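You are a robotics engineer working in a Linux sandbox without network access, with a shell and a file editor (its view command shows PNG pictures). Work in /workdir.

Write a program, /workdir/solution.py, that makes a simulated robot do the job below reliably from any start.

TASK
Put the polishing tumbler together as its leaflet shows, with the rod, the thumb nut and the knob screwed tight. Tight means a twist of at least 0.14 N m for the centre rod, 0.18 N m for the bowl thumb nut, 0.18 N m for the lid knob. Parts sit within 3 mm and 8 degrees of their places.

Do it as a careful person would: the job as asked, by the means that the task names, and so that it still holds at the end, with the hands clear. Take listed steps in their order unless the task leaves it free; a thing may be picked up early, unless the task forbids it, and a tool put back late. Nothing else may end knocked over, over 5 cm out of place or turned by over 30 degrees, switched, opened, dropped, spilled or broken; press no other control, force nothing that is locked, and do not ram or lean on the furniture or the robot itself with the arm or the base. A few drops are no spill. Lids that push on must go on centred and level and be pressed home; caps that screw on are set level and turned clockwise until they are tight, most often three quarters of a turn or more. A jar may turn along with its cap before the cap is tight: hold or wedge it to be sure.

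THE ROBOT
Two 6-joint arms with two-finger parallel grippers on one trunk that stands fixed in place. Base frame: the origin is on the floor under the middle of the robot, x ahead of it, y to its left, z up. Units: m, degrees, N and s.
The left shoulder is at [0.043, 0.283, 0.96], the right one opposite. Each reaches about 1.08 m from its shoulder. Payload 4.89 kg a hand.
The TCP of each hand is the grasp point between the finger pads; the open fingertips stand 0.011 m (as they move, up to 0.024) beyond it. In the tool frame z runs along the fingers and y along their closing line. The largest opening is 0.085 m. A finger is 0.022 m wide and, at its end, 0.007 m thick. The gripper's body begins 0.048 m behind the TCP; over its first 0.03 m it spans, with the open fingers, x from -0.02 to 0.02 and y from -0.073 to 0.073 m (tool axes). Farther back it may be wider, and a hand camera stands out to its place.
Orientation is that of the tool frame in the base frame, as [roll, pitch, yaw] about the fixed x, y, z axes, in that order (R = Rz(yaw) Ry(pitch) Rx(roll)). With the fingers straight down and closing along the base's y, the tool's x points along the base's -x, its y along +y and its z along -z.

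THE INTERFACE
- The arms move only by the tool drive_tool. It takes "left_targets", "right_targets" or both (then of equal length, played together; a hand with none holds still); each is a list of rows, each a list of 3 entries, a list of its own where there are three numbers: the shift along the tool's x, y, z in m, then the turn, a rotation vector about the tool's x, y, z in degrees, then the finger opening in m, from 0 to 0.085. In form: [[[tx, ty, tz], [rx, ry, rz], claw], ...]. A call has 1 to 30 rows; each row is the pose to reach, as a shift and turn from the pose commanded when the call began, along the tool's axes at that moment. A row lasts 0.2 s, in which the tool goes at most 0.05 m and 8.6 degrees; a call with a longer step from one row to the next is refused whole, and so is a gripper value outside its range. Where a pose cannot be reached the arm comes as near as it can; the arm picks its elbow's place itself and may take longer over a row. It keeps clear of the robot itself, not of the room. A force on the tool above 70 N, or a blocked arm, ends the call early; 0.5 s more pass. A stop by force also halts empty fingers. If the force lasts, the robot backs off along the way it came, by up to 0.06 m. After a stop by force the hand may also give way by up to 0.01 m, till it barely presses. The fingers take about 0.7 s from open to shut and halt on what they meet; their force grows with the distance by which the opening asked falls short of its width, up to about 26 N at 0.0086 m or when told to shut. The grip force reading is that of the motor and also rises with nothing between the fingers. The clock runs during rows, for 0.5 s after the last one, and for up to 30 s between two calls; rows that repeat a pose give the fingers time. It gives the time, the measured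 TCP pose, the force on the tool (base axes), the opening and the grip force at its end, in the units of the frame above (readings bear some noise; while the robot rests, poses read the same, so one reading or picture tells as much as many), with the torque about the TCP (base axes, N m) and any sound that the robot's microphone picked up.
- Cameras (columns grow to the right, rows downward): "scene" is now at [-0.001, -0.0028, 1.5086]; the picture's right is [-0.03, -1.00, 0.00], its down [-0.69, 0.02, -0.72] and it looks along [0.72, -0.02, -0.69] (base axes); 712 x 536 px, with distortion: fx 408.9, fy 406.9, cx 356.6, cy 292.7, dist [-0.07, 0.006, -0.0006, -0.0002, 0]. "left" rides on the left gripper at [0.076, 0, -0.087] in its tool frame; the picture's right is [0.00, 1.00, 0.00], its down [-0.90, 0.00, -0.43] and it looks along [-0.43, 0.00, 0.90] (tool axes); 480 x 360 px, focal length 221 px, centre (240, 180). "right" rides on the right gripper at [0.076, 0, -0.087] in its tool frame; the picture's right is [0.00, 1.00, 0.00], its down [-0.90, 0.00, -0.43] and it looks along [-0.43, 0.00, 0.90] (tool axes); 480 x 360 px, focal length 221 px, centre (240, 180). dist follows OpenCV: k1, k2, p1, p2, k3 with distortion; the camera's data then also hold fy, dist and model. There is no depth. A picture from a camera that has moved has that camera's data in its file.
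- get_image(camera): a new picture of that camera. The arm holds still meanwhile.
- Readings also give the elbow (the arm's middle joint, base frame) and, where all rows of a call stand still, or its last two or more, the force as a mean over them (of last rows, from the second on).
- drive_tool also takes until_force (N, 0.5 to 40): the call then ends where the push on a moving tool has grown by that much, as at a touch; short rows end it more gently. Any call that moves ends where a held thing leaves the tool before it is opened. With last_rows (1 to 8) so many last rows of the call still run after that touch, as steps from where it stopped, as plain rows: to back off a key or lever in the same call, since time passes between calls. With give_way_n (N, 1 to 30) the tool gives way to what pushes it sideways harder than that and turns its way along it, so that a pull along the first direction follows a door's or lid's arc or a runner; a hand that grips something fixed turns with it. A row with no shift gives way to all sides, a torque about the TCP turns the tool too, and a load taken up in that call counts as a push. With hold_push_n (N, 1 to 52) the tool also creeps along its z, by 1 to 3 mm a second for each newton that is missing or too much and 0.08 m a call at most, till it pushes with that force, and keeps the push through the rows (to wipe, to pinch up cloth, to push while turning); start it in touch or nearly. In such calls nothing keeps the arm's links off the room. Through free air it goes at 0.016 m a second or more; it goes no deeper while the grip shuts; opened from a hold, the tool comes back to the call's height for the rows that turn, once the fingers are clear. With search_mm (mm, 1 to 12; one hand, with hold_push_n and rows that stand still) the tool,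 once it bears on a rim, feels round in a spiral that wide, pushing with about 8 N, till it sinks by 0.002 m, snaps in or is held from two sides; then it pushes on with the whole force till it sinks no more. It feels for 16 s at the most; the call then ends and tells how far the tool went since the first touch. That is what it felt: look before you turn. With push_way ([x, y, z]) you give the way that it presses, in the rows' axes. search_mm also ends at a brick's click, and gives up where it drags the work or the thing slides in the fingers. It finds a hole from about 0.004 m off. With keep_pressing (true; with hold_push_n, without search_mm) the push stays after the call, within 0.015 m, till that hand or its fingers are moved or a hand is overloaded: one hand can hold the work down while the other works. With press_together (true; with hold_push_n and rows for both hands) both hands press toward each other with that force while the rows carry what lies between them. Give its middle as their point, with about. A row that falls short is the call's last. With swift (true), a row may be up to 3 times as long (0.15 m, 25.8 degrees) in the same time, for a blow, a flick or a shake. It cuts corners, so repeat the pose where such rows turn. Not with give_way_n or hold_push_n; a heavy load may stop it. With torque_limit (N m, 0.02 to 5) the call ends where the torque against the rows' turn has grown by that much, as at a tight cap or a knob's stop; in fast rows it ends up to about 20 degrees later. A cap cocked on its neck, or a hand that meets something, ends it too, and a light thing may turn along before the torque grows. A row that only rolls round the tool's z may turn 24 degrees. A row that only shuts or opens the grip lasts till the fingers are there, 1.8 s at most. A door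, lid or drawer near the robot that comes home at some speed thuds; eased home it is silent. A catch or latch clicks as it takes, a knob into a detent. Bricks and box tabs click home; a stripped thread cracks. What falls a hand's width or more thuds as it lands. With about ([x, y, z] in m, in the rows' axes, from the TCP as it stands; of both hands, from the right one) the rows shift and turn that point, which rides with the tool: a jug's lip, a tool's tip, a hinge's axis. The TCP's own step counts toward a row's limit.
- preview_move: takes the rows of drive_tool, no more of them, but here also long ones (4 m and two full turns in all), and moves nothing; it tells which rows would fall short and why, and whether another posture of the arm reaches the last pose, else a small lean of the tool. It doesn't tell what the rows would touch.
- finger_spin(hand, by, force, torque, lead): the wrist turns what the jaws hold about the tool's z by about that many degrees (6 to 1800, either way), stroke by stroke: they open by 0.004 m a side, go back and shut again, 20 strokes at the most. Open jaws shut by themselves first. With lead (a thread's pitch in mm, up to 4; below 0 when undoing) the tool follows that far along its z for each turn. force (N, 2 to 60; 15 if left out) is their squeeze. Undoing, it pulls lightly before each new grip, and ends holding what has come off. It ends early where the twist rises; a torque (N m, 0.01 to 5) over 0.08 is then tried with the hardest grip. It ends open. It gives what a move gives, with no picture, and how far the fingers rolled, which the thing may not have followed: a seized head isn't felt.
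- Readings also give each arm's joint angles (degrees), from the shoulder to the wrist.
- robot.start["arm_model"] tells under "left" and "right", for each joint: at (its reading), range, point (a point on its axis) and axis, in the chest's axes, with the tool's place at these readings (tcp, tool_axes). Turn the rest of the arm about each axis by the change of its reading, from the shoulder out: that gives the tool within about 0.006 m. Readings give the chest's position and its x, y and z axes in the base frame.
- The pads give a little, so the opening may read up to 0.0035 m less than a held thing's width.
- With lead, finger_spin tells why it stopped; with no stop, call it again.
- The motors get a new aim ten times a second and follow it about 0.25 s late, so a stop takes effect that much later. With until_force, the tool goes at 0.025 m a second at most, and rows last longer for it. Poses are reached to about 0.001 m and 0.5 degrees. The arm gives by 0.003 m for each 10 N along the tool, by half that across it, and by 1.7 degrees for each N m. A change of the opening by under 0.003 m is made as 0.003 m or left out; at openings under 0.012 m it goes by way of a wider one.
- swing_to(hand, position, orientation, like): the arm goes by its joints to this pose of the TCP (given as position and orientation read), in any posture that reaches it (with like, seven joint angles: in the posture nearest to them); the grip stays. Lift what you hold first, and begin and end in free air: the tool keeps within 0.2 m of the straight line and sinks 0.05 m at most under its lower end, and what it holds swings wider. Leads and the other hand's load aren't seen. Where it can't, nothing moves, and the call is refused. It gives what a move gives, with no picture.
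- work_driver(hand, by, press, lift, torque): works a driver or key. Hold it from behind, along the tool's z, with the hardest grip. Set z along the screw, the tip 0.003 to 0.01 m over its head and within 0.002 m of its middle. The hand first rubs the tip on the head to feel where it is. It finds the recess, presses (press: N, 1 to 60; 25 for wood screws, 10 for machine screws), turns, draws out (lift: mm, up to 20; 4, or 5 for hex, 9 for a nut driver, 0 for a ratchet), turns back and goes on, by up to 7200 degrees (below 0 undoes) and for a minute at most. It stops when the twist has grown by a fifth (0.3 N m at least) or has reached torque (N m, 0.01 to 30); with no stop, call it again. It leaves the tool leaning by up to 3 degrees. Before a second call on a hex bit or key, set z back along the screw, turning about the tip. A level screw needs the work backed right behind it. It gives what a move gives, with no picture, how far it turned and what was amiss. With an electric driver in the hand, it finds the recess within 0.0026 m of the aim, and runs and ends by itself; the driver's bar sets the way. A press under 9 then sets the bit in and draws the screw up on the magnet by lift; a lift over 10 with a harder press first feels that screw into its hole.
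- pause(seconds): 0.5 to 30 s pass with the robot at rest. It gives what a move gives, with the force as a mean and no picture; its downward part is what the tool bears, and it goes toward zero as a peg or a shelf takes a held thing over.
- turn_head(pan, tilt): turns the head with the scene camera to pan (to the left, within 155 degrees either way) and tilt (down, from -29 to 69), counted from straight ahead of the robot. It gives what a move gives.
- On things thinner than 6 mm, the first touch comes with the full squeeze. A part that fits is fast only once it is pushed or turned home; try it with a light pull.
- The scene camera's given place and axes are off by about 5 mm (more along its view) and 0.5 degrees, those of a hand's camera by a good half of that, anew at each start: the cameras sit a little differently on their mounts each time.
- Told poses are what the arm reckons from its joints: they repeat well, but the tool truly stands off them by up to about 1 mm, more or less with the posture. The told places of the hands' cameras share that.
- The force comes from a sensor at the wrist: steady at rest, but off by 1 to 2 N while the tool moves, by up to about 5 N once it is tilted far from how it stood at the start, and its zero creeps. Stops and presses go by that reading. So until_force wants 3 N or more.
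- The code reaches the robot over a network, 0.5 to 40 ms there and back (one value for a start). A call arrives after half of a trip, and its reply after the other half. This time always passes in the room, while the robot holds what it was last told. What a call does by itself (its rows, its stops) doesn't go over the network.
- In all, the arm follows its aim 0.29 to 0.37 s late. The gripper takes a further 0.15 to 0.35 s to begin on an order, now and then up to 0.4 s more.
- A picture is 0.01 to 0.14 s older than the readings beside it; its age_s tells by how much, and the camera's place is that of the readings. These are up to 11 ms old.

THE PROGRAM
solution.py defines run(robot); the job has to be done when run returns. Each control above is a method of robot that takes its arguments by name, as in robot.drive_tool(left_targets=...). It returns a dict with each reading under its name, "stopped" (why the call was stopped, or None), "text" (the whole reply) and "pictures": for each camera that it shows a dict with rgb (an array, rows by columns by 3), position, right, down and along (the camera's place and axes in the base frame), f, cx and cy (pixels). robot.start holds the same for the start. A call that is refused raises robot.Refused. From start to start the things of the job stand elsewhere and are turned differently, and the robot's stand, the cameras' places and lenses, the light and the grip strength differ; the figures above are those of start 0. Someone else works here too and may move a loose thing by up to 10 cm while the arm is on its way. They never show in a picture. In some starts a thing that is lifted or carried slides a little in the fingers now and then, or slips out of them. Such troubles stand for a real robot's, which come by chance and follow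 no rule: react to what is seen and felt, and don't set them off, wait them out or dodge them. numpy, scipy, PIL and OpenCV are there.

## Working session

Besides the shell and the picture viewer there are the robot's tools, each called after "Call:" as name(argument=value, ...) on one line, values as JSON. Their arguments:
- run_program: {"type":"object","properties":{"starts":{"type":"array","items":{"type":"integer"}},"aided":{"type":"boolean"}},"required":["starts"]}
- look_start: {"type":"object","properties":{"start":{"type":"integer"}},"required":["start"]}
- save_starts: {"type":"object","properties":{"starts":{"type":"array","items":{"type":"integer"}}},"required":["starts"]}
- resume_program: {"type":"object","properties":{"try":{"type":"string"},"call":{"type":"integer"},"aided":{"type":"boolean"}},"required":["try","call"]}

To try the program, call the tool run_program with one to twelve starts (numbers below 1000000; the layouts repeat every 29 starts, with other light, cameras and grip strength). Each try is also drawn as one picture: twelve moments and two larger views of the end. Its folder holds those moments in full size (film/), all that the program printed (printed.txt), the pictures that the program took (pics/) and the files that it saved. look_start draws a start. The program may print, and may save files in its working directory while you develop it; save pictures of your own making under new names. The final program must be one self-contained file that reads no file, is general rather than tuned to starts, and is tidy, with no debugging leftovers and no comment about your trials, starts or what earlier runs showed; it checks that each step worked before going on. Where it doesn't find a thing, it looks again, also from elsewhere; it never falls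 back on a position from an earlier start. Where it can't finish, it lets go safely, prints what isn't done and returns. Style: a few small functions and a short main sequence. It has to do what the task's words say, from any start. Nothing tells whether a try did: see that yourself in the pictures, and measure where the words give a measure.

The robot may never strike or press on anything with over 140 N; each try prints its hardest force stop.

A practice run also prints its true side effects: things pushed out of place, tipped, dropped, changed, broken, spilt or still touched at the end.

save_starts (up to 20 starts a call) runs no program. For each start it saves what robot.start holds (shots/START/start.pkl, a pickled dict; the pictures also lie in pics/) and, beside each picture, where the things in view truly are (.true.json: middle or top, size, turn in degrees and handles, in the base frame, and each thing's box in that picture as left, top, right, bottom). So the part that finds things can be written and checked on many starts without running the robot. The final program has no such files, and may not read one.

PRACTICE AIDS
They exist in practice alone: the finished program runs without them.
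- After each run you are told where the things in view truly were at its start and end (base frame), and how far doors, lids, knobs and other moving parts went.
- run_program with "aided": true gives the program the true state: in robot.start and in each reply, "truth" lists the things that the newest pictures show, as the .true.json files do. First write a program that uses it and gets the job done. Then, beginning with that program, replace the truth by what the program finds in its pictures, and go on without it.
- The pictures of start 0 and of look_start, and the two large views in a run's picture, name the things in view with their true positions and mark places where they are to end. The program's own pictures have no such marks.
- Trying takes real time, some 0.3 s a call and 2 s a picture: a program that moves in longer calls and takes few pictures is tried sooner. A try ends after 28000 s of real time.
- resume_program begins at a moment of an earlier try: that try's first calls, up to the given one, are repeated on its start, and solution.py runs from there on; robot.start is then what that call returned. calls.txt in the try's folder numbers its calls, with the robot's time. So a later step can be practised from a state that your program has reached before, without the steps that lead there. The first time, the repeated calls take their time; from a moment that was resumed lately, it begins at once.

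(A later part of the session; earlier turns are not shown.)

Call:
run_program(starts=[29,1,4,5,6,7,9,10,11,12,13,15], aided=true)

```text
start 29: the program ran to its end; ended at 1023 s after 468 calls; force stops 0; side effects: none; picture: runs/013_start29/film.png
truly, at the start (base frame, m): tumbler base middle [0.884, -0.028, 0.771], turned -82.0 degrees; coil spring middle [0.827, 0.085, 0.748], turned 179.0 degrees; coil spring middle [0.879, 0.079, 0.748], turned -179.0 degrees; coil spring middle [0.892, 0.165, 0.763], turned -135.0 degrees; coil spring middle [0.875, 0.24, 0.763], turned -76.0 degrees; motor plate middle [0.965, 0.27, 0.792], turned -90.0 degrees; rubber cushion middle [0.795, 0.27, 0.762], turned -90.0 degrees; tumbler bowl middle [0.933, -0.274, 0.783], turned -88.0 degrees; tumbler lid middle [0.737, -0.247, 0.76], turned 103.0 degrees; lid washer middle [0.749, -0.381, 0.758], turned -87.0 degrees; centre rod middle [1.064, -0.361, 0.752], turned -125.0 degrees; bowl thumb nut middle [0.941, -0.404, 0.755], turned 174.0 degrees; lid knob middle [0.83, -0.415, 0.757], turned -17.0 degrees
truly, at the end (base frame, m): tumbler base middle [0.854, -0.035, 0.771], turned -79.0 degrees; coil spring middle [0.825, -0.079, 0.805], turned 166.0 degrees; coil spring middle [0.811, -0.006, 0.805], turned 141.0 degrees; coil spring middle [0.883, 0.008, 0.805], turned -149.0 degrees; coil spring middle [0.897, -0.064, 0.805], turned -101.0 degrees; motor plate middle [0.965, 0.27, 0.792], turned -90.0 degrees; rubber cushion middle [0.795, 0.27, 0.762], turned -90.0 degrees; tumbler bowl middle [0.933, -0.274, 0.783], turned -88.0 degrees; tumbler lid middle [0.737, -0.247, 0.76], turned 103.0 degrees; lid washer middle [0.749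, -0.381, 0.758], turned -87.0 degrees; centre rod middle [1.064, -0.361, 0.752], turned -125.0 degrees; bowl thumb nut middle [0.941, -0.404, 0.755], turned 174.0 degrees; lid knob middle [0.83, -0.415, 0.757], turned -17.0 degrees
                                                                                                                                                                                                                                                                                                                                                                                                                                                                                                                                                                                                                                                                                                                                                                                                                                                                                                                                                                                                                                                                                                                                                                                                                                                                                                                                                                                                                                                                                                                                                                                                                                                                                                                                                                                                                                                                                                                                                                                     
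SUM t=1023 real=1528 -1.5; -1.1; -0.7; -1.0; T4@148:the motor plate is not where i; T4@167:no hand gets at the motor plat; T4@185:no hand gets at the motor plat; T4@215:the motor plate is not where i; T4@245:the motor plate is not where i; T4@275:the motor plate is not where i; T4@293:no hand gets at the motor plat; T4@323:the motor plate is not where i; T4@341:no hand gets at the motor plat; T4@359:no hand gets at the motor plat; T4@389:the motor plate is not where i; T4@419:the motor plate is not where i; T4@437:no hand gets at the motor plat; T4@467:the motor plate is not where i

start 1: the program ran to its end; ended at 1153 s after 518 calls; force stops 0; side effects: none; picture: runs/013_start1/film.png
truly, at the start (base frame, m): tumbler base middle [0.857, -0.082, 0.771], turned -100.0 degrees; coil spring middle [0.786, 0.043, 0.755], turned 176.0 degrees; coil spring middle [0.85, 0.131, 0.763], turned 171.0 degrees; coil spring middle [0.802, 0.089, 0.763], turned -37.0 degrees; coil spring middle [0.862, 0.042, 0.755], turned 178.0 degrees; motor plate middle [0.915, 0.22, 0.792], turned -90.0 degrees; rubber cushion middle [0.745, 0.22, 0.762], turned -90.0 degrees; tumbler bowl middle [0.93, -0.289, 0.783], turned -91.0 degrees; tumbler lid middle [0.75, -0.287, 0.76], turned -91.0 degrees; lid washer middle [0.709, -0.431, 0.758], turned -91.0 degrees; centre rod middle [0.999, -0.416, 0.76], turned 72.0 degrees; bowl thumb nut middle [0.89, -0.467, 0.755], turned -99.0 degrees; lid knob middle [0.788, -0.45, 0.757], turned -95.0 degrees; spring board middle [0.83, 0.18, 0.752], turned -90.0 degrees; bowl board middle [0.84, -0.338, 0.754], turned -91.0 degrees
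truly, at the end (base frame, m): tumbler base middle [0.857, -0.082, 0.771], turned -100.0 degrees; coil spring middle [0.814, -0.111, 0.805], turned 62.0 degrees; coil spring middle [0.828, -0.038, 0.805], turned 161.0 degrees; coil spring middle [0.887, -0.124, 0.805], turned -33.0 degrees; coil spring middle [0.9, -0.052, 0.805], turned 123.0 degrees; motor plate middle [0.915, 0.22, 0.792], turned -90.0 degrees; rubber cushion middle [0.745, 0.22, 0.762], turned -90.0 degrees; tumbler bowl middle [0.93, -0.289, 0.783], turned -91.0 degrees; tumbler lid middle [0.75, -0.287, 0.76], turned -91.0 degrees; lid washer middle [0.709, -0.431, 0.758], turned -91.0 degrees; centre rod middle [0.999, -0.416, 0.76], turned 72.0 degrees; bowl thumb nut middle [0.89, -0.467, 0.755], turned -99.0 degrees; lid knob middle [0.788, -0.45, 0.757], turned -95.0 degrees
                                                                                                                                                                                                                                                                                                                                                                                                                                                                                                                                                                                                                                                                                                                                                                                                                                                                                                                                                                                                                                                                                                                                                                                                                                                                                                                                                                                                                                                                                                                                                                                           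                                                                                                                                                                                                                                                                                                                                                                                              
SUM t=1153 real=1786 0.0; 0.2; 0.2; 0.3; T4@127:the motor plate is not where i; T4@157:the motor plate is not where i; T4@187:the motor plate is not where i; T4@217:the motor plate is not where i; T4@247:the motor plate is not where i; T4@277:the motor plate is not where i; T4@307:the motor plate is not where i; T4@337:the motor plate is not where i; T4@367:the motor plate is not where i; T4@397:the motor plate is not where i; T4@427:the motor plate is not where i; T4@457:the motor plate is not where i; T4@487:the motor plate is not where i; T4@517:the motor plate is not where i

start 4: the program ran to its end; ended at 1132 s after 543 calls; force stops 0; side effects: none; picture: runs/013_start4/film.png
truly, at the start (base frame, m): tumbler base middle [0.595, -0.492, 0.771], turned -146.0 degrees; coil spring middle [0.625, -0.295, 0.763], turned -86.0 degrees; coil spring middle [0.655, -0.361, 0.763], turned 164.0 degrees; coil spring middle [0.681, -0.335, 0.763], turned 70.0 degrees; coil spring middle [0.798, -0.443, 0.763], turned -133.0 degrees; motor plate middle [0.887, -0.355, 0.792], turned -133.0 degrees; rubber cushion middle [0.763, -0.239, 0.762], turned -133.0 degrees; tumbler bowl middle [0.514, -0.706, 0.783], turned -133.0 degrees; tumbler lid middle [0.382, -0.584, 0.76], turned -133.0 degrees; lid washer middle [0.254, -0.663, 0.758], turned -133.0 degrees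; centre rod middle [0.565, -0.884, 0.753], turned 147.0 degrees; bowl thumb nut middle [0.405, -0.802, 0.755], turned 133.0 degrees; lid knob middle [0.324, -0.767, 0.757], turned -55.0 degrees; bowl board middle [0.414, -0.681, 0.754], turned -133.0 degrees
truly, at the end (base frame, m): tumbler base middle [0.595, -0.492, 0.771], turned -146.0 degrees; coil spring middle [0.544, -0.482, 0.805], turned -170.0 degrees; coil spring middle [0.606, -0.441, 0.805], turned 122.0 degrees; coil spring middle [0.584, -0.543, 0.805], turned 57.0 degrees; coil spring middle [0.646, -0.503, 0.805], turned -138.0 degrees; motor plate middle [0.887, -0.355, 0.792], turned -133.0 degrees; rubber cushion middle [0.763, -0.239, 0.762], turned -133.0 degrees; tumbler bowl middle [0.514, -0.706, 0.783], turned -133.0 degrees; tumbler lid middle [0.382, -0.584, 0.76], turned -133.0 degrees; lid washer middle [0.254, -0.663, 0.758], turned -133.0 degrees; centre rod middle [0.565, -0.884, 0.753], turned 147.0 degrees; bowl thumb nut middle [0.405, -0.802, 0.755], turned 133.0 degrees; lid knob middle [0.324, -0.767, 0.757], turned -55.0 degrees; bowl board middle [0.414, -0.681, 0.754], turned -133.0 degrees
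                                                                                                                                                                                                                                                                                                                                                                                                                                                                                                                                                                                                                                                                                                                                                                                                                                                                                                                                                                                                                                                                                                                                                                                                                                                                                                                                                                                                                                                                                                                                                                                                                                                                                                                                                                                                                                                                                                                                                    
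SUM t=1132 real=1790 0.6; 0.7; T2@80:the fingers missed the spring; 0.7; 0.8; T4@165:the motor plate is not where i; T4@194:the motor plate is not where i; T4@223:the motor plate is not where i; T4@252:the motor plate is not where i; T4@281:the motor plate is not where i; T4@310:the motor plate is not where i; T4@339:the motor plate is not where i; T4@368:the motor plate is not where i; T4@397:the motor plate is not where i; T4@426:the motor plate is not where i; T4@455:the motor plate is not where i; T4@484:the motor plate is not where i; T4@513:the motor plate is not where i; T4@542:the motor plate is not where i

start 5: the program ran to its end; ended at 953 s after 455 calls; force stops 0; side effects: none; picture: runs/013_start5/film.png
truly, at the start (base frame, m): tumbler base middle [0.844, -0.027, 0.771], turned -99.0 degrees; coil spring middle [0.853, 0.082, 0.748], turned 1.0 degrees; coil spring middle [0.675, 0.143, 0.763], turned -111.0 degrees; coil spring middle [0.889, 0.091, 0.755], turned -95.0 degrees; coil spring middle [0.798, 0.112, 0.763], turned 24.0 degrees; motor plate middle [0.915, 0.27, 0.792], turned -90.0 degrees; rubber cushion middle [0.745, 0.27, 0.762], turned -90.0 degrees; tumbler bowl middle [0.925, -0.23, 0.783], turned -90.0 degrees; tumbler lid middle [0.745, -0.23, 0.76], turned -90.0 degrees; lid washer middle [0.705, -0.375, 0.758], turned -90.0 degrees; centre rod middle [1.019, -0.408, 0.76], turned -22.0 degrees; bowl thumb nut middle [0.921, -0.394, 0.755], turned 63.0 degrees; lid knob middle [0.772, -0.427, 0.753], turned -111.0 degrees; bowl board middle [0.835, -0.28, 0.754], turned -90.0 degrees; spring board middle [0.83, 0.23, 0.752], turned -90.0 degrees
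truly, at the end (base frame, m): tumbler base middle [0.844, -0.027, 0.771], turned -99.0 degrees; coil spring middle [0.874, -0.069, 0.805], turned -103.0 degrees; coil spring middle [0.802, -0.058, 0.805], turned -150.0 degrees; coil spring middle [0.887, 0.003, 0.805], turned -104.0 degrees; coil spring middle [0.814, 0.015, 0.805], turned 91.0 degrees; motor plate middle [0.915, 0.27, 0.792], turned -90.0 degrees; rubber cushion middle [0.745, 0.27, 0.762], turned -90.0 degrees; tumbler bowl middle [0.925, -0.23, 0.783], turned -90.0 degrees; tumbler lid middle [0.745, -0.23, 0.76], turned -90.0 degrees; lid washer middle [0.705, -0.375, 0.758], turned -90.0 degrees; centre rod middle [1.019, -0.408, 0.76], turned -22.0 degrees; bowl thumb nut middle [0.921, -0.394, 0.755], turned 63.0 degrees; lid knob middle [0.772, -0.427, 0.753], turned -111.0 degrees
                                                                                                                                                                                                                                                                                                                                                                                                                                                                                                                                                                                                                                                                                                                                                                                                                                                                                                                                                                                                                                                                                                                                                                                                                                                                                                                                                                                                                                                                                                                                                                                      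                                                                                                                                                                                                                                                                                                                                                                                                   
SUM t=953 real=1402 0.0; 0.1; 0.3; -0.1; T4@147:the motor plate is not where i; T4@178:the motor plate is not where i; T4@208:the motor plate is not where i; T4@226:no hand gets at the motor plat; T4@256:the motor plate is not where i; T4@274:no hand gets at the motor plat; T4@304:the motor plate is not where i; T4@322:no hand gets at the motor plat; T4@340:no hand gets at the motor plat; T4@370:the motor plate is not where i; T4@400:the motor plate is not where i; T4@418:no hand gets at the motor plat; T4@436:no hand gets at the motor plat; T4@454:no hand gets at the motor plat

start 6: the program ran to its end; ended at 1223 s after 543 calls; force stops 0; side effects: none; picture: runs/013_start6/film.png
truly, at the start (base frame, m): tumbler base middle [0.822, -0.04, 0.771], turned -92.0 degrees; coil spring middle [0.775, 0.167, 0.763], turned -16.0 degrees; coil spring middle [0.628, 0.146, 0.763], turned 62.0 degrees; coil spring middle [0.728, 0.095, 0.755], turned -124.0 degrees; coil spring middle [0.827, 0.082, 0.748], turned 179.0 degrees; motor plate middle [0.865, 0.27, 0.792], turned -90.0 degrees; rubber cushion middle [0.695, 0.27, 0.762], turned -90.0 degrees; tumbler bowl middle [0.876, -0.244, 0.783], turned -90.0 degrees; tumbler lid middle [0.696, -0.244, 0.76], turned -90.0 degrees; lid washer middle [0.656, -0.389, 0.758], turned -90.0 degrees; centre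 rod middle [1.026, -0.368, 0.752], turned 135.0 degrees; bowl thumb nut middle [0.779, -0.416, 0.755], turned 177.0 degrees; lid knob middle [0.727, -0.374, 0.757], turned -162.0 degrees; spring board middle [0.78, 0.23, 0.752], turned -90.0 degrees; bowl board middle [0.786, -0.294, 0.754], turned -90.0 degrees
truly, at the end (base frame, m): tumbler base middle [0.822, -0.04, 0.771], turned -92.0 degrees; coil spring middle [0.86, -0.004, 0.805], turned -3.0 degrees; coil spring middle [0.785, -0.001, 0.805], turned 163.0 degrees; coil spring middle [0.784, -0.075, 0.805], turned 155.0 degrees; coil spring middle [0.857, -0.078, 0.805], turned 48.0 degrees; motor plate middle [0.865, 0.27, 0.792], turned -89.0 degrees; rubber cushion middle [0.695, 0.27, 0.762], turned -90.0 degrees; tumbler bowl middle [0.876, -0.244, 0.783], turned -90.0 degrees; tumbler lid middle [0.696, -0.244, 0.76], turned -90.0 degrees; lid washer middle [0.656, -0.389, 0.758], turned -90.0 degrees; centre rod middle [1.026, -0.368, 0.752], turned 135.0 degrees; bowl thumb nut middle [0.779, -0.416, 0.755], turned 177.0 degrees; lid knob middle [0.727, -0.374, 0.757], turned -162.0 degrees
                                                                                                                                                                                                                                                                                                                                                                                                                                                                                                                                                                                                                                                                                                                                                                                                                                                                                                                                                                                                                                                                                                                                                                                                                                                           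                                                                                                                                                                                                                                                                                                                                                                                                                                                                                                                                                                                                                                                                                                                             
SUM t=1223 real=1822 0.4; 0.3; 0.2; -1.8; T4@138:the motor plate is not where i; T4@170:the motor plate is not where i; T4@201:the motor plate is not where i; T4@232:the motor plate is not where i; T4@263:the motor plate is not where i; T4@294:the motor plate is not where i; T4@325:the motor plate is not where i; T4@356:the motor plate is not where i; T4@387:the motor plate is not where i; T4@418:the motor plate is not where i; T4@449:the motor plate is not where i; T4@480:the motor plate is not where i; T4@511:the motor plate is not where i; T4@542:the motor plate is not where i

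start 7: the program ran to its end; ended at 1299 s after 585 calls; force stops 0; side effects: none; picture: runs/013_start7/film.png
truly, at the start (base frame, m): tumbler base middle [0.871, -0.008, 0.771], turned -81.0 degrees; coil spring middle [0.753, 0.115, 0.763], turned -157.0 degrees; coil spring middle [0.834, 0.254, 0.763], turned -108.0 degrees; coil spring middle [0.683, 0.12, 0.763], turned 4.0 degrees; coil spring middle [0.841, 0.156, 0.763], turned 165.0 degrees; motor plate middle [0.923, 0.277, 0.792], turned -90.0 degrees; rubber cushion middle [0.753, 0.277, 0.762], turned -90.0 degrees; tumbler bowl middle [0.925, -0.23, 0.783], turned -90.0 degrees; tumbler lid middle [0.745, -0.23, 0.76], turned -90.0 degrees; lid washer middle [0.705, -0.375, 0.758], turned -90.0 degrees; centre rod middle [0.983, -0.351, 0.76], turned 89.0 degrees; bowl thumb nut middle [0.871, -0.349, 0.755], turned 54.0 degrees; lid knob middle [0.873, -0.423, 0.754], turned 70.0 degrees; bowl board middle [0.835, -0.28, 0.754], turned -90.0 degrees; spring board middle [0.838, 0.237, 0.752], turned -90.0 degrees
truly, at the end (base frame, m): tumbler base middle [0.842, -0.016, 0.771], turned -78.0 degrees; coil spring middle [0.798, 0.013, 0.805], turned -135.0 degrees; coil spring middle [0.886, -0.044, 0.805], turned -126.0 degrees; coil spring middle [0.871, 0.027, 0.805], turned -12.0 degrees; coil spring middle [0.814, -0.059, 0.805], turned 98.0 degrees; motor plate middle [0.923, 0.277, 0.792], turned -90.0 degrees; rubber cushion middle [0.753, 0.277, 0.762], turned -90.0 degrees; tumbler bowl middle [0.925, -0.23, 0.783], turned -90.0 degrees; tumbler lid middle [0.745, -0.23, 0.76], turned -90.0 degrees; lid washer middle [0.705, -0.375, 0.758], turned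 -90.0 degrees; centre rod middle [0.983, -0.351, 0.76], turned 89.0 degrees; bowl thumb nut middle [0.871, -0.349, 0.755], turned 54.0 degrees; lid knob middle [0.873, -0.423, 0.754], turned 70.0 degrees
                                                                                                                                                                                                                                                                                                                                                                                                                                                                                                                                                                                                                                                                                                                                                                                                                                                                                                                                                                                                                                                                                                                                                                                                                                                                                                                                                                                                                                                                                                                                                                                                                                                                                                                                                                                                                                                                                                                                               
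SUM t=1299 real=1874 -0.5; -0.1; T2@102:the held thing left the tool; ; 0.5; -0.3; T4@193:the motor plate is not where i; T4@224:the motor plate is not where i; T4@254:the motor plate is not where i; T4@284:the motor plate is not where i; T4@314:the motor plate is not where i; T4@344:the motor plate is not where i; T4@374:the motor plate is not where i; T4@404:the motor plate is not where i; T4@434:the motor plate is not where i; T4@464:the motor plate is not where i; T4@494:the motor plate is not where i; T4@524:the motor plate is not where i; T4@554:the motor plate is not where i; T4@584:the motor plate is not where i

start 9: the program ran to its end; ended at 1376 s after 617 calls; force stops 0; side effects: none; picture: runs/013_start9/film.png
truly, at the start (base frame, m): tumbler base middle [0.743, -0.041, 0.771], turned -89.0 degrees; coil spring middle [0.804, 0.172, 0.763], turned 19.0 degrees; coil spring middle [0.736, 0.138, 0.763], turned -72.0 degrees; coil spring middle [0.796, 0.123, 0.763], turned 51.0 degrees; coil spring middle [0.843, 0.092, 0.755], turned -76.0 degrees; motor plate middle [0.88, 0.284, 0.792], turned -90.0 degrees; rubber cushion middle [0.71, 0.283, 0.762], turned -90.0 degrees; tumbler bowl middle [0.878, -0.244, 0.783], turned -93.0 degrees; tumbler lid middle [0.698, -0.236, 0.76], turned -93.0 degrees; lid washer middle [0.651, -0.379, 0.758], turned -93.0 degrees; centre rod middle [0.966, -0.409, 0.752], turned -131.0 degrees; bowl thumb nut middle [0.874, -0.411, 0.755], turned 38.0 degrees; lid knob middle [0.769, -0.361, 0.757], turned 156.0 degrees; spring board middle [0.795, 0.243, 0.752], turned -90.0 degrees; bowl board middle [0.786, -0.29, 0.754], turned -93.0 degrees
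truly, at the end (base frame, m): tumbler base middle [0.743, -0.041, 0.771], turned -89.0 degrees; coil spring middle [0.78, -0.077, 0.805], turned 105.0 degrees; coil spring middle [0.779, -0.004, 0.805], turned -154.0 degrees; coil spring middle [0.705, -0.005, 0.805], turned 54.0 degrees; coil spring middle [0.706, -0.079, 0.805], turned -172.0 degrees; motor plate middle [0.88, 0.284, 0.792], turned -90.0 degrees; rubber cushion middle [0.71, 0.283, 0.762], turned -90.0 degrees; tumbler bowl middle [0.878, -0.244, 0.783], turned -93.0 degrees; tumbler lid middle [0.698, -0.236, 0.76], turned -93.0 degrees; lid washer middle [0.651, -0.379, 0.758], turned -93.0 degrees; centre rod middle [0.966, -0.409, 0.752], turned -131.0 degrees; bowl thumb nut middle [0.874, -0.411, 0.755], turned 38.0 degrees; lid knob middle [0.769, -0.361, 0.757], turned 156.0 degrees
                                                                                                                                                                                                                                                                                                                                                                                                                                                                                                                                                                                                                                                                                                                                                                                                                                                                                                                                                                                                                                                                                                                                                                                                                                                                                                                                                                                                                                                                                                                                                                                   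                                                                                                                                                                                                                                                                                                                         
SUM t=1376 real=1958 T0@36:the held thing left the tool; ; 0.0; 0.0; 0.3; T3@150:the held thing left the tool; ; 0.3; T4@212:the motor plate is not where i; T4@244:the motor plate is not where i; T4@275:the motor plate is not where i; T4@306:the motor plate is not where i; T4@337:the motor plate is not where i; T4@368:the motor plate is not where i; T4@399:the motor plate is not where i; T4@430:the motor plate is not where i; T4@461:the motor plate is not where i; T4@492:the motor plate is not where i; T4@523:the motor plate is not where i; T4@554:the motor plate is not where i; T4@585:the motor plate is not where i; T4@616:the motor plate is not where i

start 10: the program ran to its end; ended at 1200 s after 538 calls; force stops 0; side effects: none; picture: runs/013_start10/film.png
truly, at the start (base frame, m): tumbler base middle [0.777, -0.017, 0.771], turned -87.0 degrees; coil spring middle [0.798, 0.107, 0.763], turned 97.0 degrees; coil spring middle [0.775, 0.174, 0.763], turned 149.0 degrees; coil spring middle [0.757, 0.078, 0.748], turned -4.0 degrees; coil spring middle [0.86, 0.145, 0.763], turned -90.0 degrees; motor plate middle [0.865, 0.27, 0.792], turned -90.0 degrees; rubber cushion middle [0.695, 0.27, 0.762], turned -90.0 degrees; tumbler bowl middle [0.875, -0.23, 0.783], turned -90.0 degrees; tumbler lid middle [0.659, -0.232, 0.76], turned 35.0 degrees; lid washer middle [0.655, -0.375, 0.758], turned -90.0 degrees; centre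 rod middle [0.928, -0.373, 0.76], turned -83.0 degrees; bowl thumb nut middle [0.839, -0.363, 0.755], turned 30.0 degrees; lid knob middle [0.748, -0.411, 0.757], turned 121.0 degrees; spring board middle [0.78, 0.23, 0.752], turned -90.0 degrees; bowl board middle [0.785, -0.28, 0.754], turned -90.0 degrees
truly, at the end (base frame, m): tumbler base middle [0.777, -0.017, 0.771], turned -87.0 degrees; coil spring middle [0.812, 0.023, 0.805], turned 11.0 degrees; coil spring middle [0.738, 0.018, 0.805], turned -169.0 degrees; coil spring middle [0.743, -0.056, 0.805], turned -65.0 degrees; coil spring middle [0.816, -0.051, 0.805], turned -80.0 degrees; motor plate middle [0.865, 0.27, 0.792], turned -90.0 degrees; rubber cushion middle [0.695, 0.27, 0.762], turned -90.0 degrees; tumbler bowl middle [0.875, -0.23, 0.783], turned -90.0 degrees; tumbler lid middle [0.659, -0.232, 0.76], turned 35.0 degrees; lid washer middle [0.655, -0.375, 0.758], turned -90.0 degrees; centre rod middle [0.928, -0.373, 0.76], turned -83.0 degrees; bowl thumb nut middle [0.839, -0.363, 0.755], turned 30.0 degrees; lid knob middle [0.748, -0.411, 0.757], turned 121.0 degrees
                                                                                                                                                                                                                                                                                                                                                                                                                                                                                                                                                                                                                                                                                                                                                                                                                                                                                                                                                                                                                                                                                                                                                                                                                                                                  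                                                                                                                                                                                                                                                                                                                                                                                                                                                                                                                                                                                                                                                                                                                       
SUM t=1200 real=1823 0.2; 0.1; 0.0; 0.1; T4@134:the motor plate is not where i; T4@165:the motor plate is not where i; T4@196:the motor plate is not where i; T4@227:the motor plate is not where i; T4@258:the motor plate is not where i; T4@289:the motor plate is not where i; T4@320:the motor plate is not where i; T4@351:the motor plate is not where i; T4@382:the motor plate is not where i; T4@413:the motor plate is not where i; T4@444:the motor plate is not where i; T4@475:the motor plate is not where i; T4@506:the motor plate is not where i; T4@537:the motor plate is not where i

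start 11: the program ran to its end; ended at 1151 s after 528 calls; force stops 0; side effects: none; picture: runs/013_start11/film.png
truly, at the start (base frame, m): tumbler base middle [0.801, -0.031, 0.771], turned -99.0 degrees; coil spring middle [0.852, 0.166, 0.763], turned 94.0 degrees; coil spring middle [0.693, 0.101, 0.763], turned 165.0 degrees; coil spring middle [0.835, 0.368, 0.755], turned -75.0 degrees; coil spring middle [0.77, 0.073, 0.748], turned -1.0 degrees; motor plate middle [0.922, 0.258, 0.792], turned -91.0 degrees; rubber cushion middle [0.752, 0.261, 0.762], turned -91.0 degrees; tumbler bowl middle [0.925, -0.23, 0.783], turned -90.0 degrees; tumbler lid middle [0.745, -0.23, 0.76], turned -90.0 degrees; lid washer middle [0.705, -0.375, 0.758], turned -90.0 degrees; centre rod middle [1.004, -0.4, 0.752], turned 171.0 degrees; bowl thumb nut middle [0.836, -0.393, 0.755], turned -66.0 degrees; lid knob middle [0.772, -0.356, 0.757], turned -146.0 degrees; spring board middle [0.837, 0.22, 0.752], turned -91.0 degrees; bowl board middle [0.835, -0.28, 0.754], turned -90.0 degrees
truly, at the end (base frame, m): tumbler base middle [0.801, -0.031, 0.771], turned -99.0 degrees; coil spring middle [0.77, 0.011, 0.805], turned 148.0 degrees; coil spring middle [0.758, -0.062, 0.805], turned 138.0 degrees; coil spring middle [0.842, 0.0, 0.805], turned -124.0 degrees; coil spring middle [0.831, -0.073, 0.805], turned -144.0 degrees; motor plate middle [0.922, 0.258, 0.792], turned -91.0 degrees; rubber cushion middle [0.752, 0.261, 0.762], turned -91.0 degrees; tumbler bowl middle [0.925, -0.23, 0.783], turned -90.0 degrees; tumbler lid middle [0.745, -0.23, 0.76], turned -90.0 degrees; lid washer middle [0.705, -0.375, 0.758], turned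 -90.0 degrees; centre rod middle [1.004, -0.4, 0.752], turned 171.0 degrees; bowl thumb nut middle [0.836, -0.393, 0.755], turned -66.0 degrees; lid knob middle [0.772, -0.356, 0.757], turned -146.0 degrees
                                                                                                                                                                                                                                                                                                                                                                                                                                                                                                                                                                                                                                                                                                                                                                                                                                                                                                                                                                                                                                                                                                                                                                                                                                                                                                                                                                                                                                                                                                                                                                                                                                                                                                                                                                                                                                                                                                                                                                                       
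SUM t=1151 real=1760 -0.1; 0.1; 0.1; -0.1; T4@136:the motor plate is not where i; T4@167:the motor plate is not where i; T4@197:the motor plate is not where i; T4@227:the motor plate is not where i; T4@257:the motor plate is not where i; T4@287:the motor plate is not where i; T4@317:the motor plate is not where i; T4@347:the motor plate is not where i; T4@377:the motor plate is not where i; T4@407:the motor plate is not where i; T4@437:the motor plate is not where i; T4@467:the motor plate is not where i; T4@497:the motor plate is not where i; T4@527:the motor plate is not where i

start 12: the program ran to its end; ended at 1175 s after 521 calls; force stops 0; side effects: none; picture: runs/013_start12/film.png
truly, at the start (base frame, m): tumbler base middle [0.802, -0.085, 0.771], turned -84.0 degrees; coil spring middle [0.764, 0.089, 0.763], turned -93.0 degrees; coil spring middle [0.804, 0.087, 0.763], turned -117.0 degrees; coil spring middle [0.681, 0.054, 0.748], turned 4.0 degrees; coil spring middle [0.856, 0.123, 0.763], turned -89.0 degrees; motor plate middle [0.858, 0.248, 0.792], turned -89.0 degrees; rubber cushion middle [0.688, 0.244, 0.762], turned -89.0 degrees; tumbler bowl middle [0.875, -0.28, 0.783], turned -90.0 degrees; tumbler lid middle [0.653, -0.313, 0.76], turned 173.0 degrees; lid washer middle [0.655, -0.425, 0.758], turned -90.0 degrees; centre rod middle [1.065, -0.369, 0.752], turned 27.0 degrees; bowl thumb nut middle [0.841, -0.459, 0.755], turned 59.0 degrees; lid knob middle [0.74, -0.46, 0.757], turned -108.0 degrees; spring board middle [0.774, 0.206, 0.752], turned -89.0 degrees; bowl board middle [0.785, -0.33, 0.754], turned -90.0 degrees
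truly, at the end (base frame, m): tumbler base middle [0.802, -0.085, 0.771], turned -84.0 degrees; coil spring middle [0.843, -0.118, 0.805], turned -42.0 degrees; coil spring middle [0.762, -0.053, 0.805], turned -109.0 degrees; coil spring middle [0.77, -0.127, 0.805], turned -115.0 degrees; coil spring middle [0.836, -0.045, 0.805], turned -65.0 degrees; motor plate middle [0.858, 0.248, 0.792], turned -89.0 degrees; rubber cushion middle [0.688, 0.244, 0.762], turned -89.0 degrees; tumbler bowl middle [0.875, -0.28, 0.783], turned -90.0 degrees; tumbler lid middle [0.653, -0.313, 0.76], turned 173.0 degrees; lid washer middle [0.655, -0.425, 0.758], turned -90.0 degrees; centre rod middle [1.065, -0.369, 0.752], turned 27.0 degrees; bowl thumb nut middle [0.841, -0.459, 0.755], turned 59.0 degrees; lid knob middle [0.74, -0.46, 0.757], turned -108.0 degrees
                                                                                                                                                                                                                                                                                                                                                                                                                                                                                                                                                                                                                                                                                                                                                                                                                                                                                                                                                                                                                                                                                                                                                                                                                                                                                                                                                                                                                                                                                                                                                                                    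                                                                                                                                                                                                                                                                                                                                                                                                 
SUM t=1175 real=1806 -0.3; -0.3; -0.2; -0.2; T4@130:the motor plate is not where i; T4@160:the motor plate is not where i; T4@190:the motor plate is not where i; T4@220:the motor plate is not where i; T4@250:the motor plate is not where i; T4@280:the motor plate is not where i; T4@310:the motor plate is not where i; T4@340:the motor plate is not where i; T4@370:the motor plate is not where i; T4@400:the motor plate is not where i; T4@430:the motor plate is not where i; T4@460:the motor plate is not where i; T4@490:the motor plate is not where i; T4@520:the motor plate is not where i

start 13: the program ran to its end; ended at 1223 s after 538 calls; force stops 0; side effects: none; picture: runs/013_start13/film.png
truly, at the start (base frame, m): tumbler base middle [0.887, -0.07, 0.771], turned -79.0 degrees; coil spring middle [0.699, 0.082, 0.763], turned -6.0 degrees; coil spring middle [0.925, 0.03, 0.748], turned 4.0 degrees; coil spring middle [0.755, 0.075, 0.763], turned -4.0 degrees; coil spring middle [0.857, 0.063, 0.763], turned 14.0 degrees; motor plate middle [0.915, 0.22, 0.792], turned -90.0 degrees; rubber cushion middle [0.745, 0.22, 0.762], turned -90.0 degrees; tumbler bowl middle [0.911, -0.302, 0.783], turned -85.0 degrees; tumbler lid middle [0.732, -0.318, 0.76], turned -85.0 degrees; lid washer middle [0.705, -0.466, 0.758], turned -85.0 degrees; centre rod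 middle [1.077, -0.425, 0.749], turned -109.0 degrees; bowl thumb nut middle [0.867, -0.419, 0.755], turned -61.0 degrees; lid knob middle [0.814, -0.456, 0.757], turned 5.0 degrees; bowl board middle [0.826, -0.36, 0.754], turned -85.0 degrees
truly, at the end (base frame, m): tumbler base middle [0.869, -0.073, 0.771], turned -76.0 degrees; coil spring middle [0.825, -0.045, 0.805], turned 24.0 degrees; coil spring middle [0.841, -0.117, 0.805], turned -70.0 degrees; coil spring middle [0.913, -0.099, 0.805], turned 36.0 degrees; coil spring middle [0.896, -0.028, 0.805], turned -98.0 degrees; motor plate middle [0.915, 0.22, 0.792], turned -90.0 degrees; rubber cushion middle [0.745, 0.22, 0.762], turned -90.0 degrees; tumbler bowl middle [0.911, -0.302, 0.783], turned -85.0 degrees; tumbler lid middle [0.732, -0.318, 0.76], turned -85.0 degrees; lid washer middle [0.705, -0.466, 0.758], turned -85.0 degrees; centre rod middle [1.077, -0.425, 0.749], turned -109.0 degrees; bowl thumb nut middle [0.867, -0.419, 0.755], turned -61.0 degrees; lid knob middle [0.814, -0.456, 0.757], turned 5.0 degrees
                                                                                                                                                                                                                                                                                                                                                                                                                                                                                                                                                                                                                                                                                                                                                                                                                                                                                                                                                                                                                                                                                                                                                                                                                                                                                                                                 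                                                                                                                                                                                                                                                                                                                                                                                                                                                                                                                                                                                                                                                    
SUM t=1223 real=1868 -0.5; -0.4; -0.2; -0.3; T4@146:the motor plate is not where i; T4@177:the motor plate is not where i; T4@207:the motor plate is not where i; T4@237:the motor plate is not where i; T4@267:the motor plate is not where i; T4@297:the motor plate is not where i; T4@327:the motor plate is not where i; T4@357:the motor plate is not where i; T4@387:the motor plate is not where i; T4@417:the motor plate is not where i; T4@447:the motor plate is not where i; T4@477:the motor plate is not where i; T4@507:the motor plate is not where i; T4@537:the motor plate is not where i

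start 15: the program ran to its end; ended at 1150 s after 525 calls; force stops 0; side effects: none; picture: runs/013_start15/film.png
truly, at the start (base frame, m): tumbler base middle [0.823, -0.025, 0.771], turned -82.0 degrees; coil spring middle [0.721, 0.112, 0.763], turned 163.0 degrees; coil spring middle [0.772, 0.096, 0.755], turned 16.0 degrees; coil spring middle [0.861, 0.092, 0.755], turned 72.0 degrees; coil spring middle [0.848, 0.173, 0.763], turned -121.0 degrees; motor plate middle [0.915, 0.27, 0.792], turned -90.0 degrees; rubber cushion middle [0.745, 0.27, 0.762], turned -90.0 degrees; tumbler bowl middle [0.906, -0.231, 0.783], turned -88.0 degrees; tumbler lid middle [0.726, -0.238, 0.76], turned -88.0 degrees; lid washer middle [0.692, -0.385, 0.758], turned -88.0 degrees; centre rod middle [1.054, -0.313, 0.749], turned -56.0 degrees; bowl thumb nut middle [0.853, -0.413, 0.755], turned -60.0 degrees; lid knob middle [0.791, -0.347, 0.757], turned 83.0 degrees; spring board middle [0.83, 0.23, 0.752], turned -90.0 degrees; bowl board middle [0.818, -0.284, 0.754], turned -88.0 degrees
truly, at the end (base frame, m): tumbler base middle [0.823, -0.025, 0.771], turned -82.0 degrees; coil spring middle [0.792, -0.067, 0.805], turned 141.0 degrees; coil spring middle [0.782, 0.006, 0.805], turned 104.0 degrees; coil spring middle [0.865, -0.057, 0.805], turned 65.0 degrees; coil spring middle [0.855, 0.016, 0.805], turned -149.0 degrees; motor plate middle [0.915, 0.27, 0.792], turned -90.0 degrees; rubber cushion middle [0.745, 0.27, 0.762], turned -90.0 degrees; tumbler bowl middle [0.906, -0.231, 0.783], turned -88.0 degrees; tumbler lid middle [0.726, -0.238, 0.76], turned -88.0 degrees; lid washer middle [0.692, -0.385, 0.758],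 turned -88.0 degrees; centre rod middle [1.054, -0.313, 0.749], turned -56.0 degrees; bowl thumb nut middle [0.853, -0.413, 0.755], turned -60.0 degrees; lid knob middle [0.791, -0.347, 0.757], turned 83.0 degrees
                                                                                                                                                                                                                                                                                                                                                                                                                                                                                                                                                                                                                                                                                                                                                                                                                                                                                                                                                                                                                                                                                                                                                                                                                                                                                                                                                                                                                                                                                                                                                                                                                                                                                                                                                                                                                                                                                                                                                                                         
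SUM t=1150 real=1755 0.8; 0.1; 0.2; 0.2; T4@133:the motor plate is not where i; T4@164:the motor plate is not where i; T4@194:the motor plate is not where i; T4@224:the motor plate is not where i; T4@254:the motor plate is not where i; T4@284:the motor plate is not where i; T4@314:the motor plate is not where i; T4@344:the motor plate is not where i; T4@374:the motor plate is not where i; T4@404:the motor plate is not where i; T4@434:the motor plate is not where i; T4@464:the motor plate is not where i; T4@494:the motor plate is not where i; T4@524:the motor plate is not where i
```

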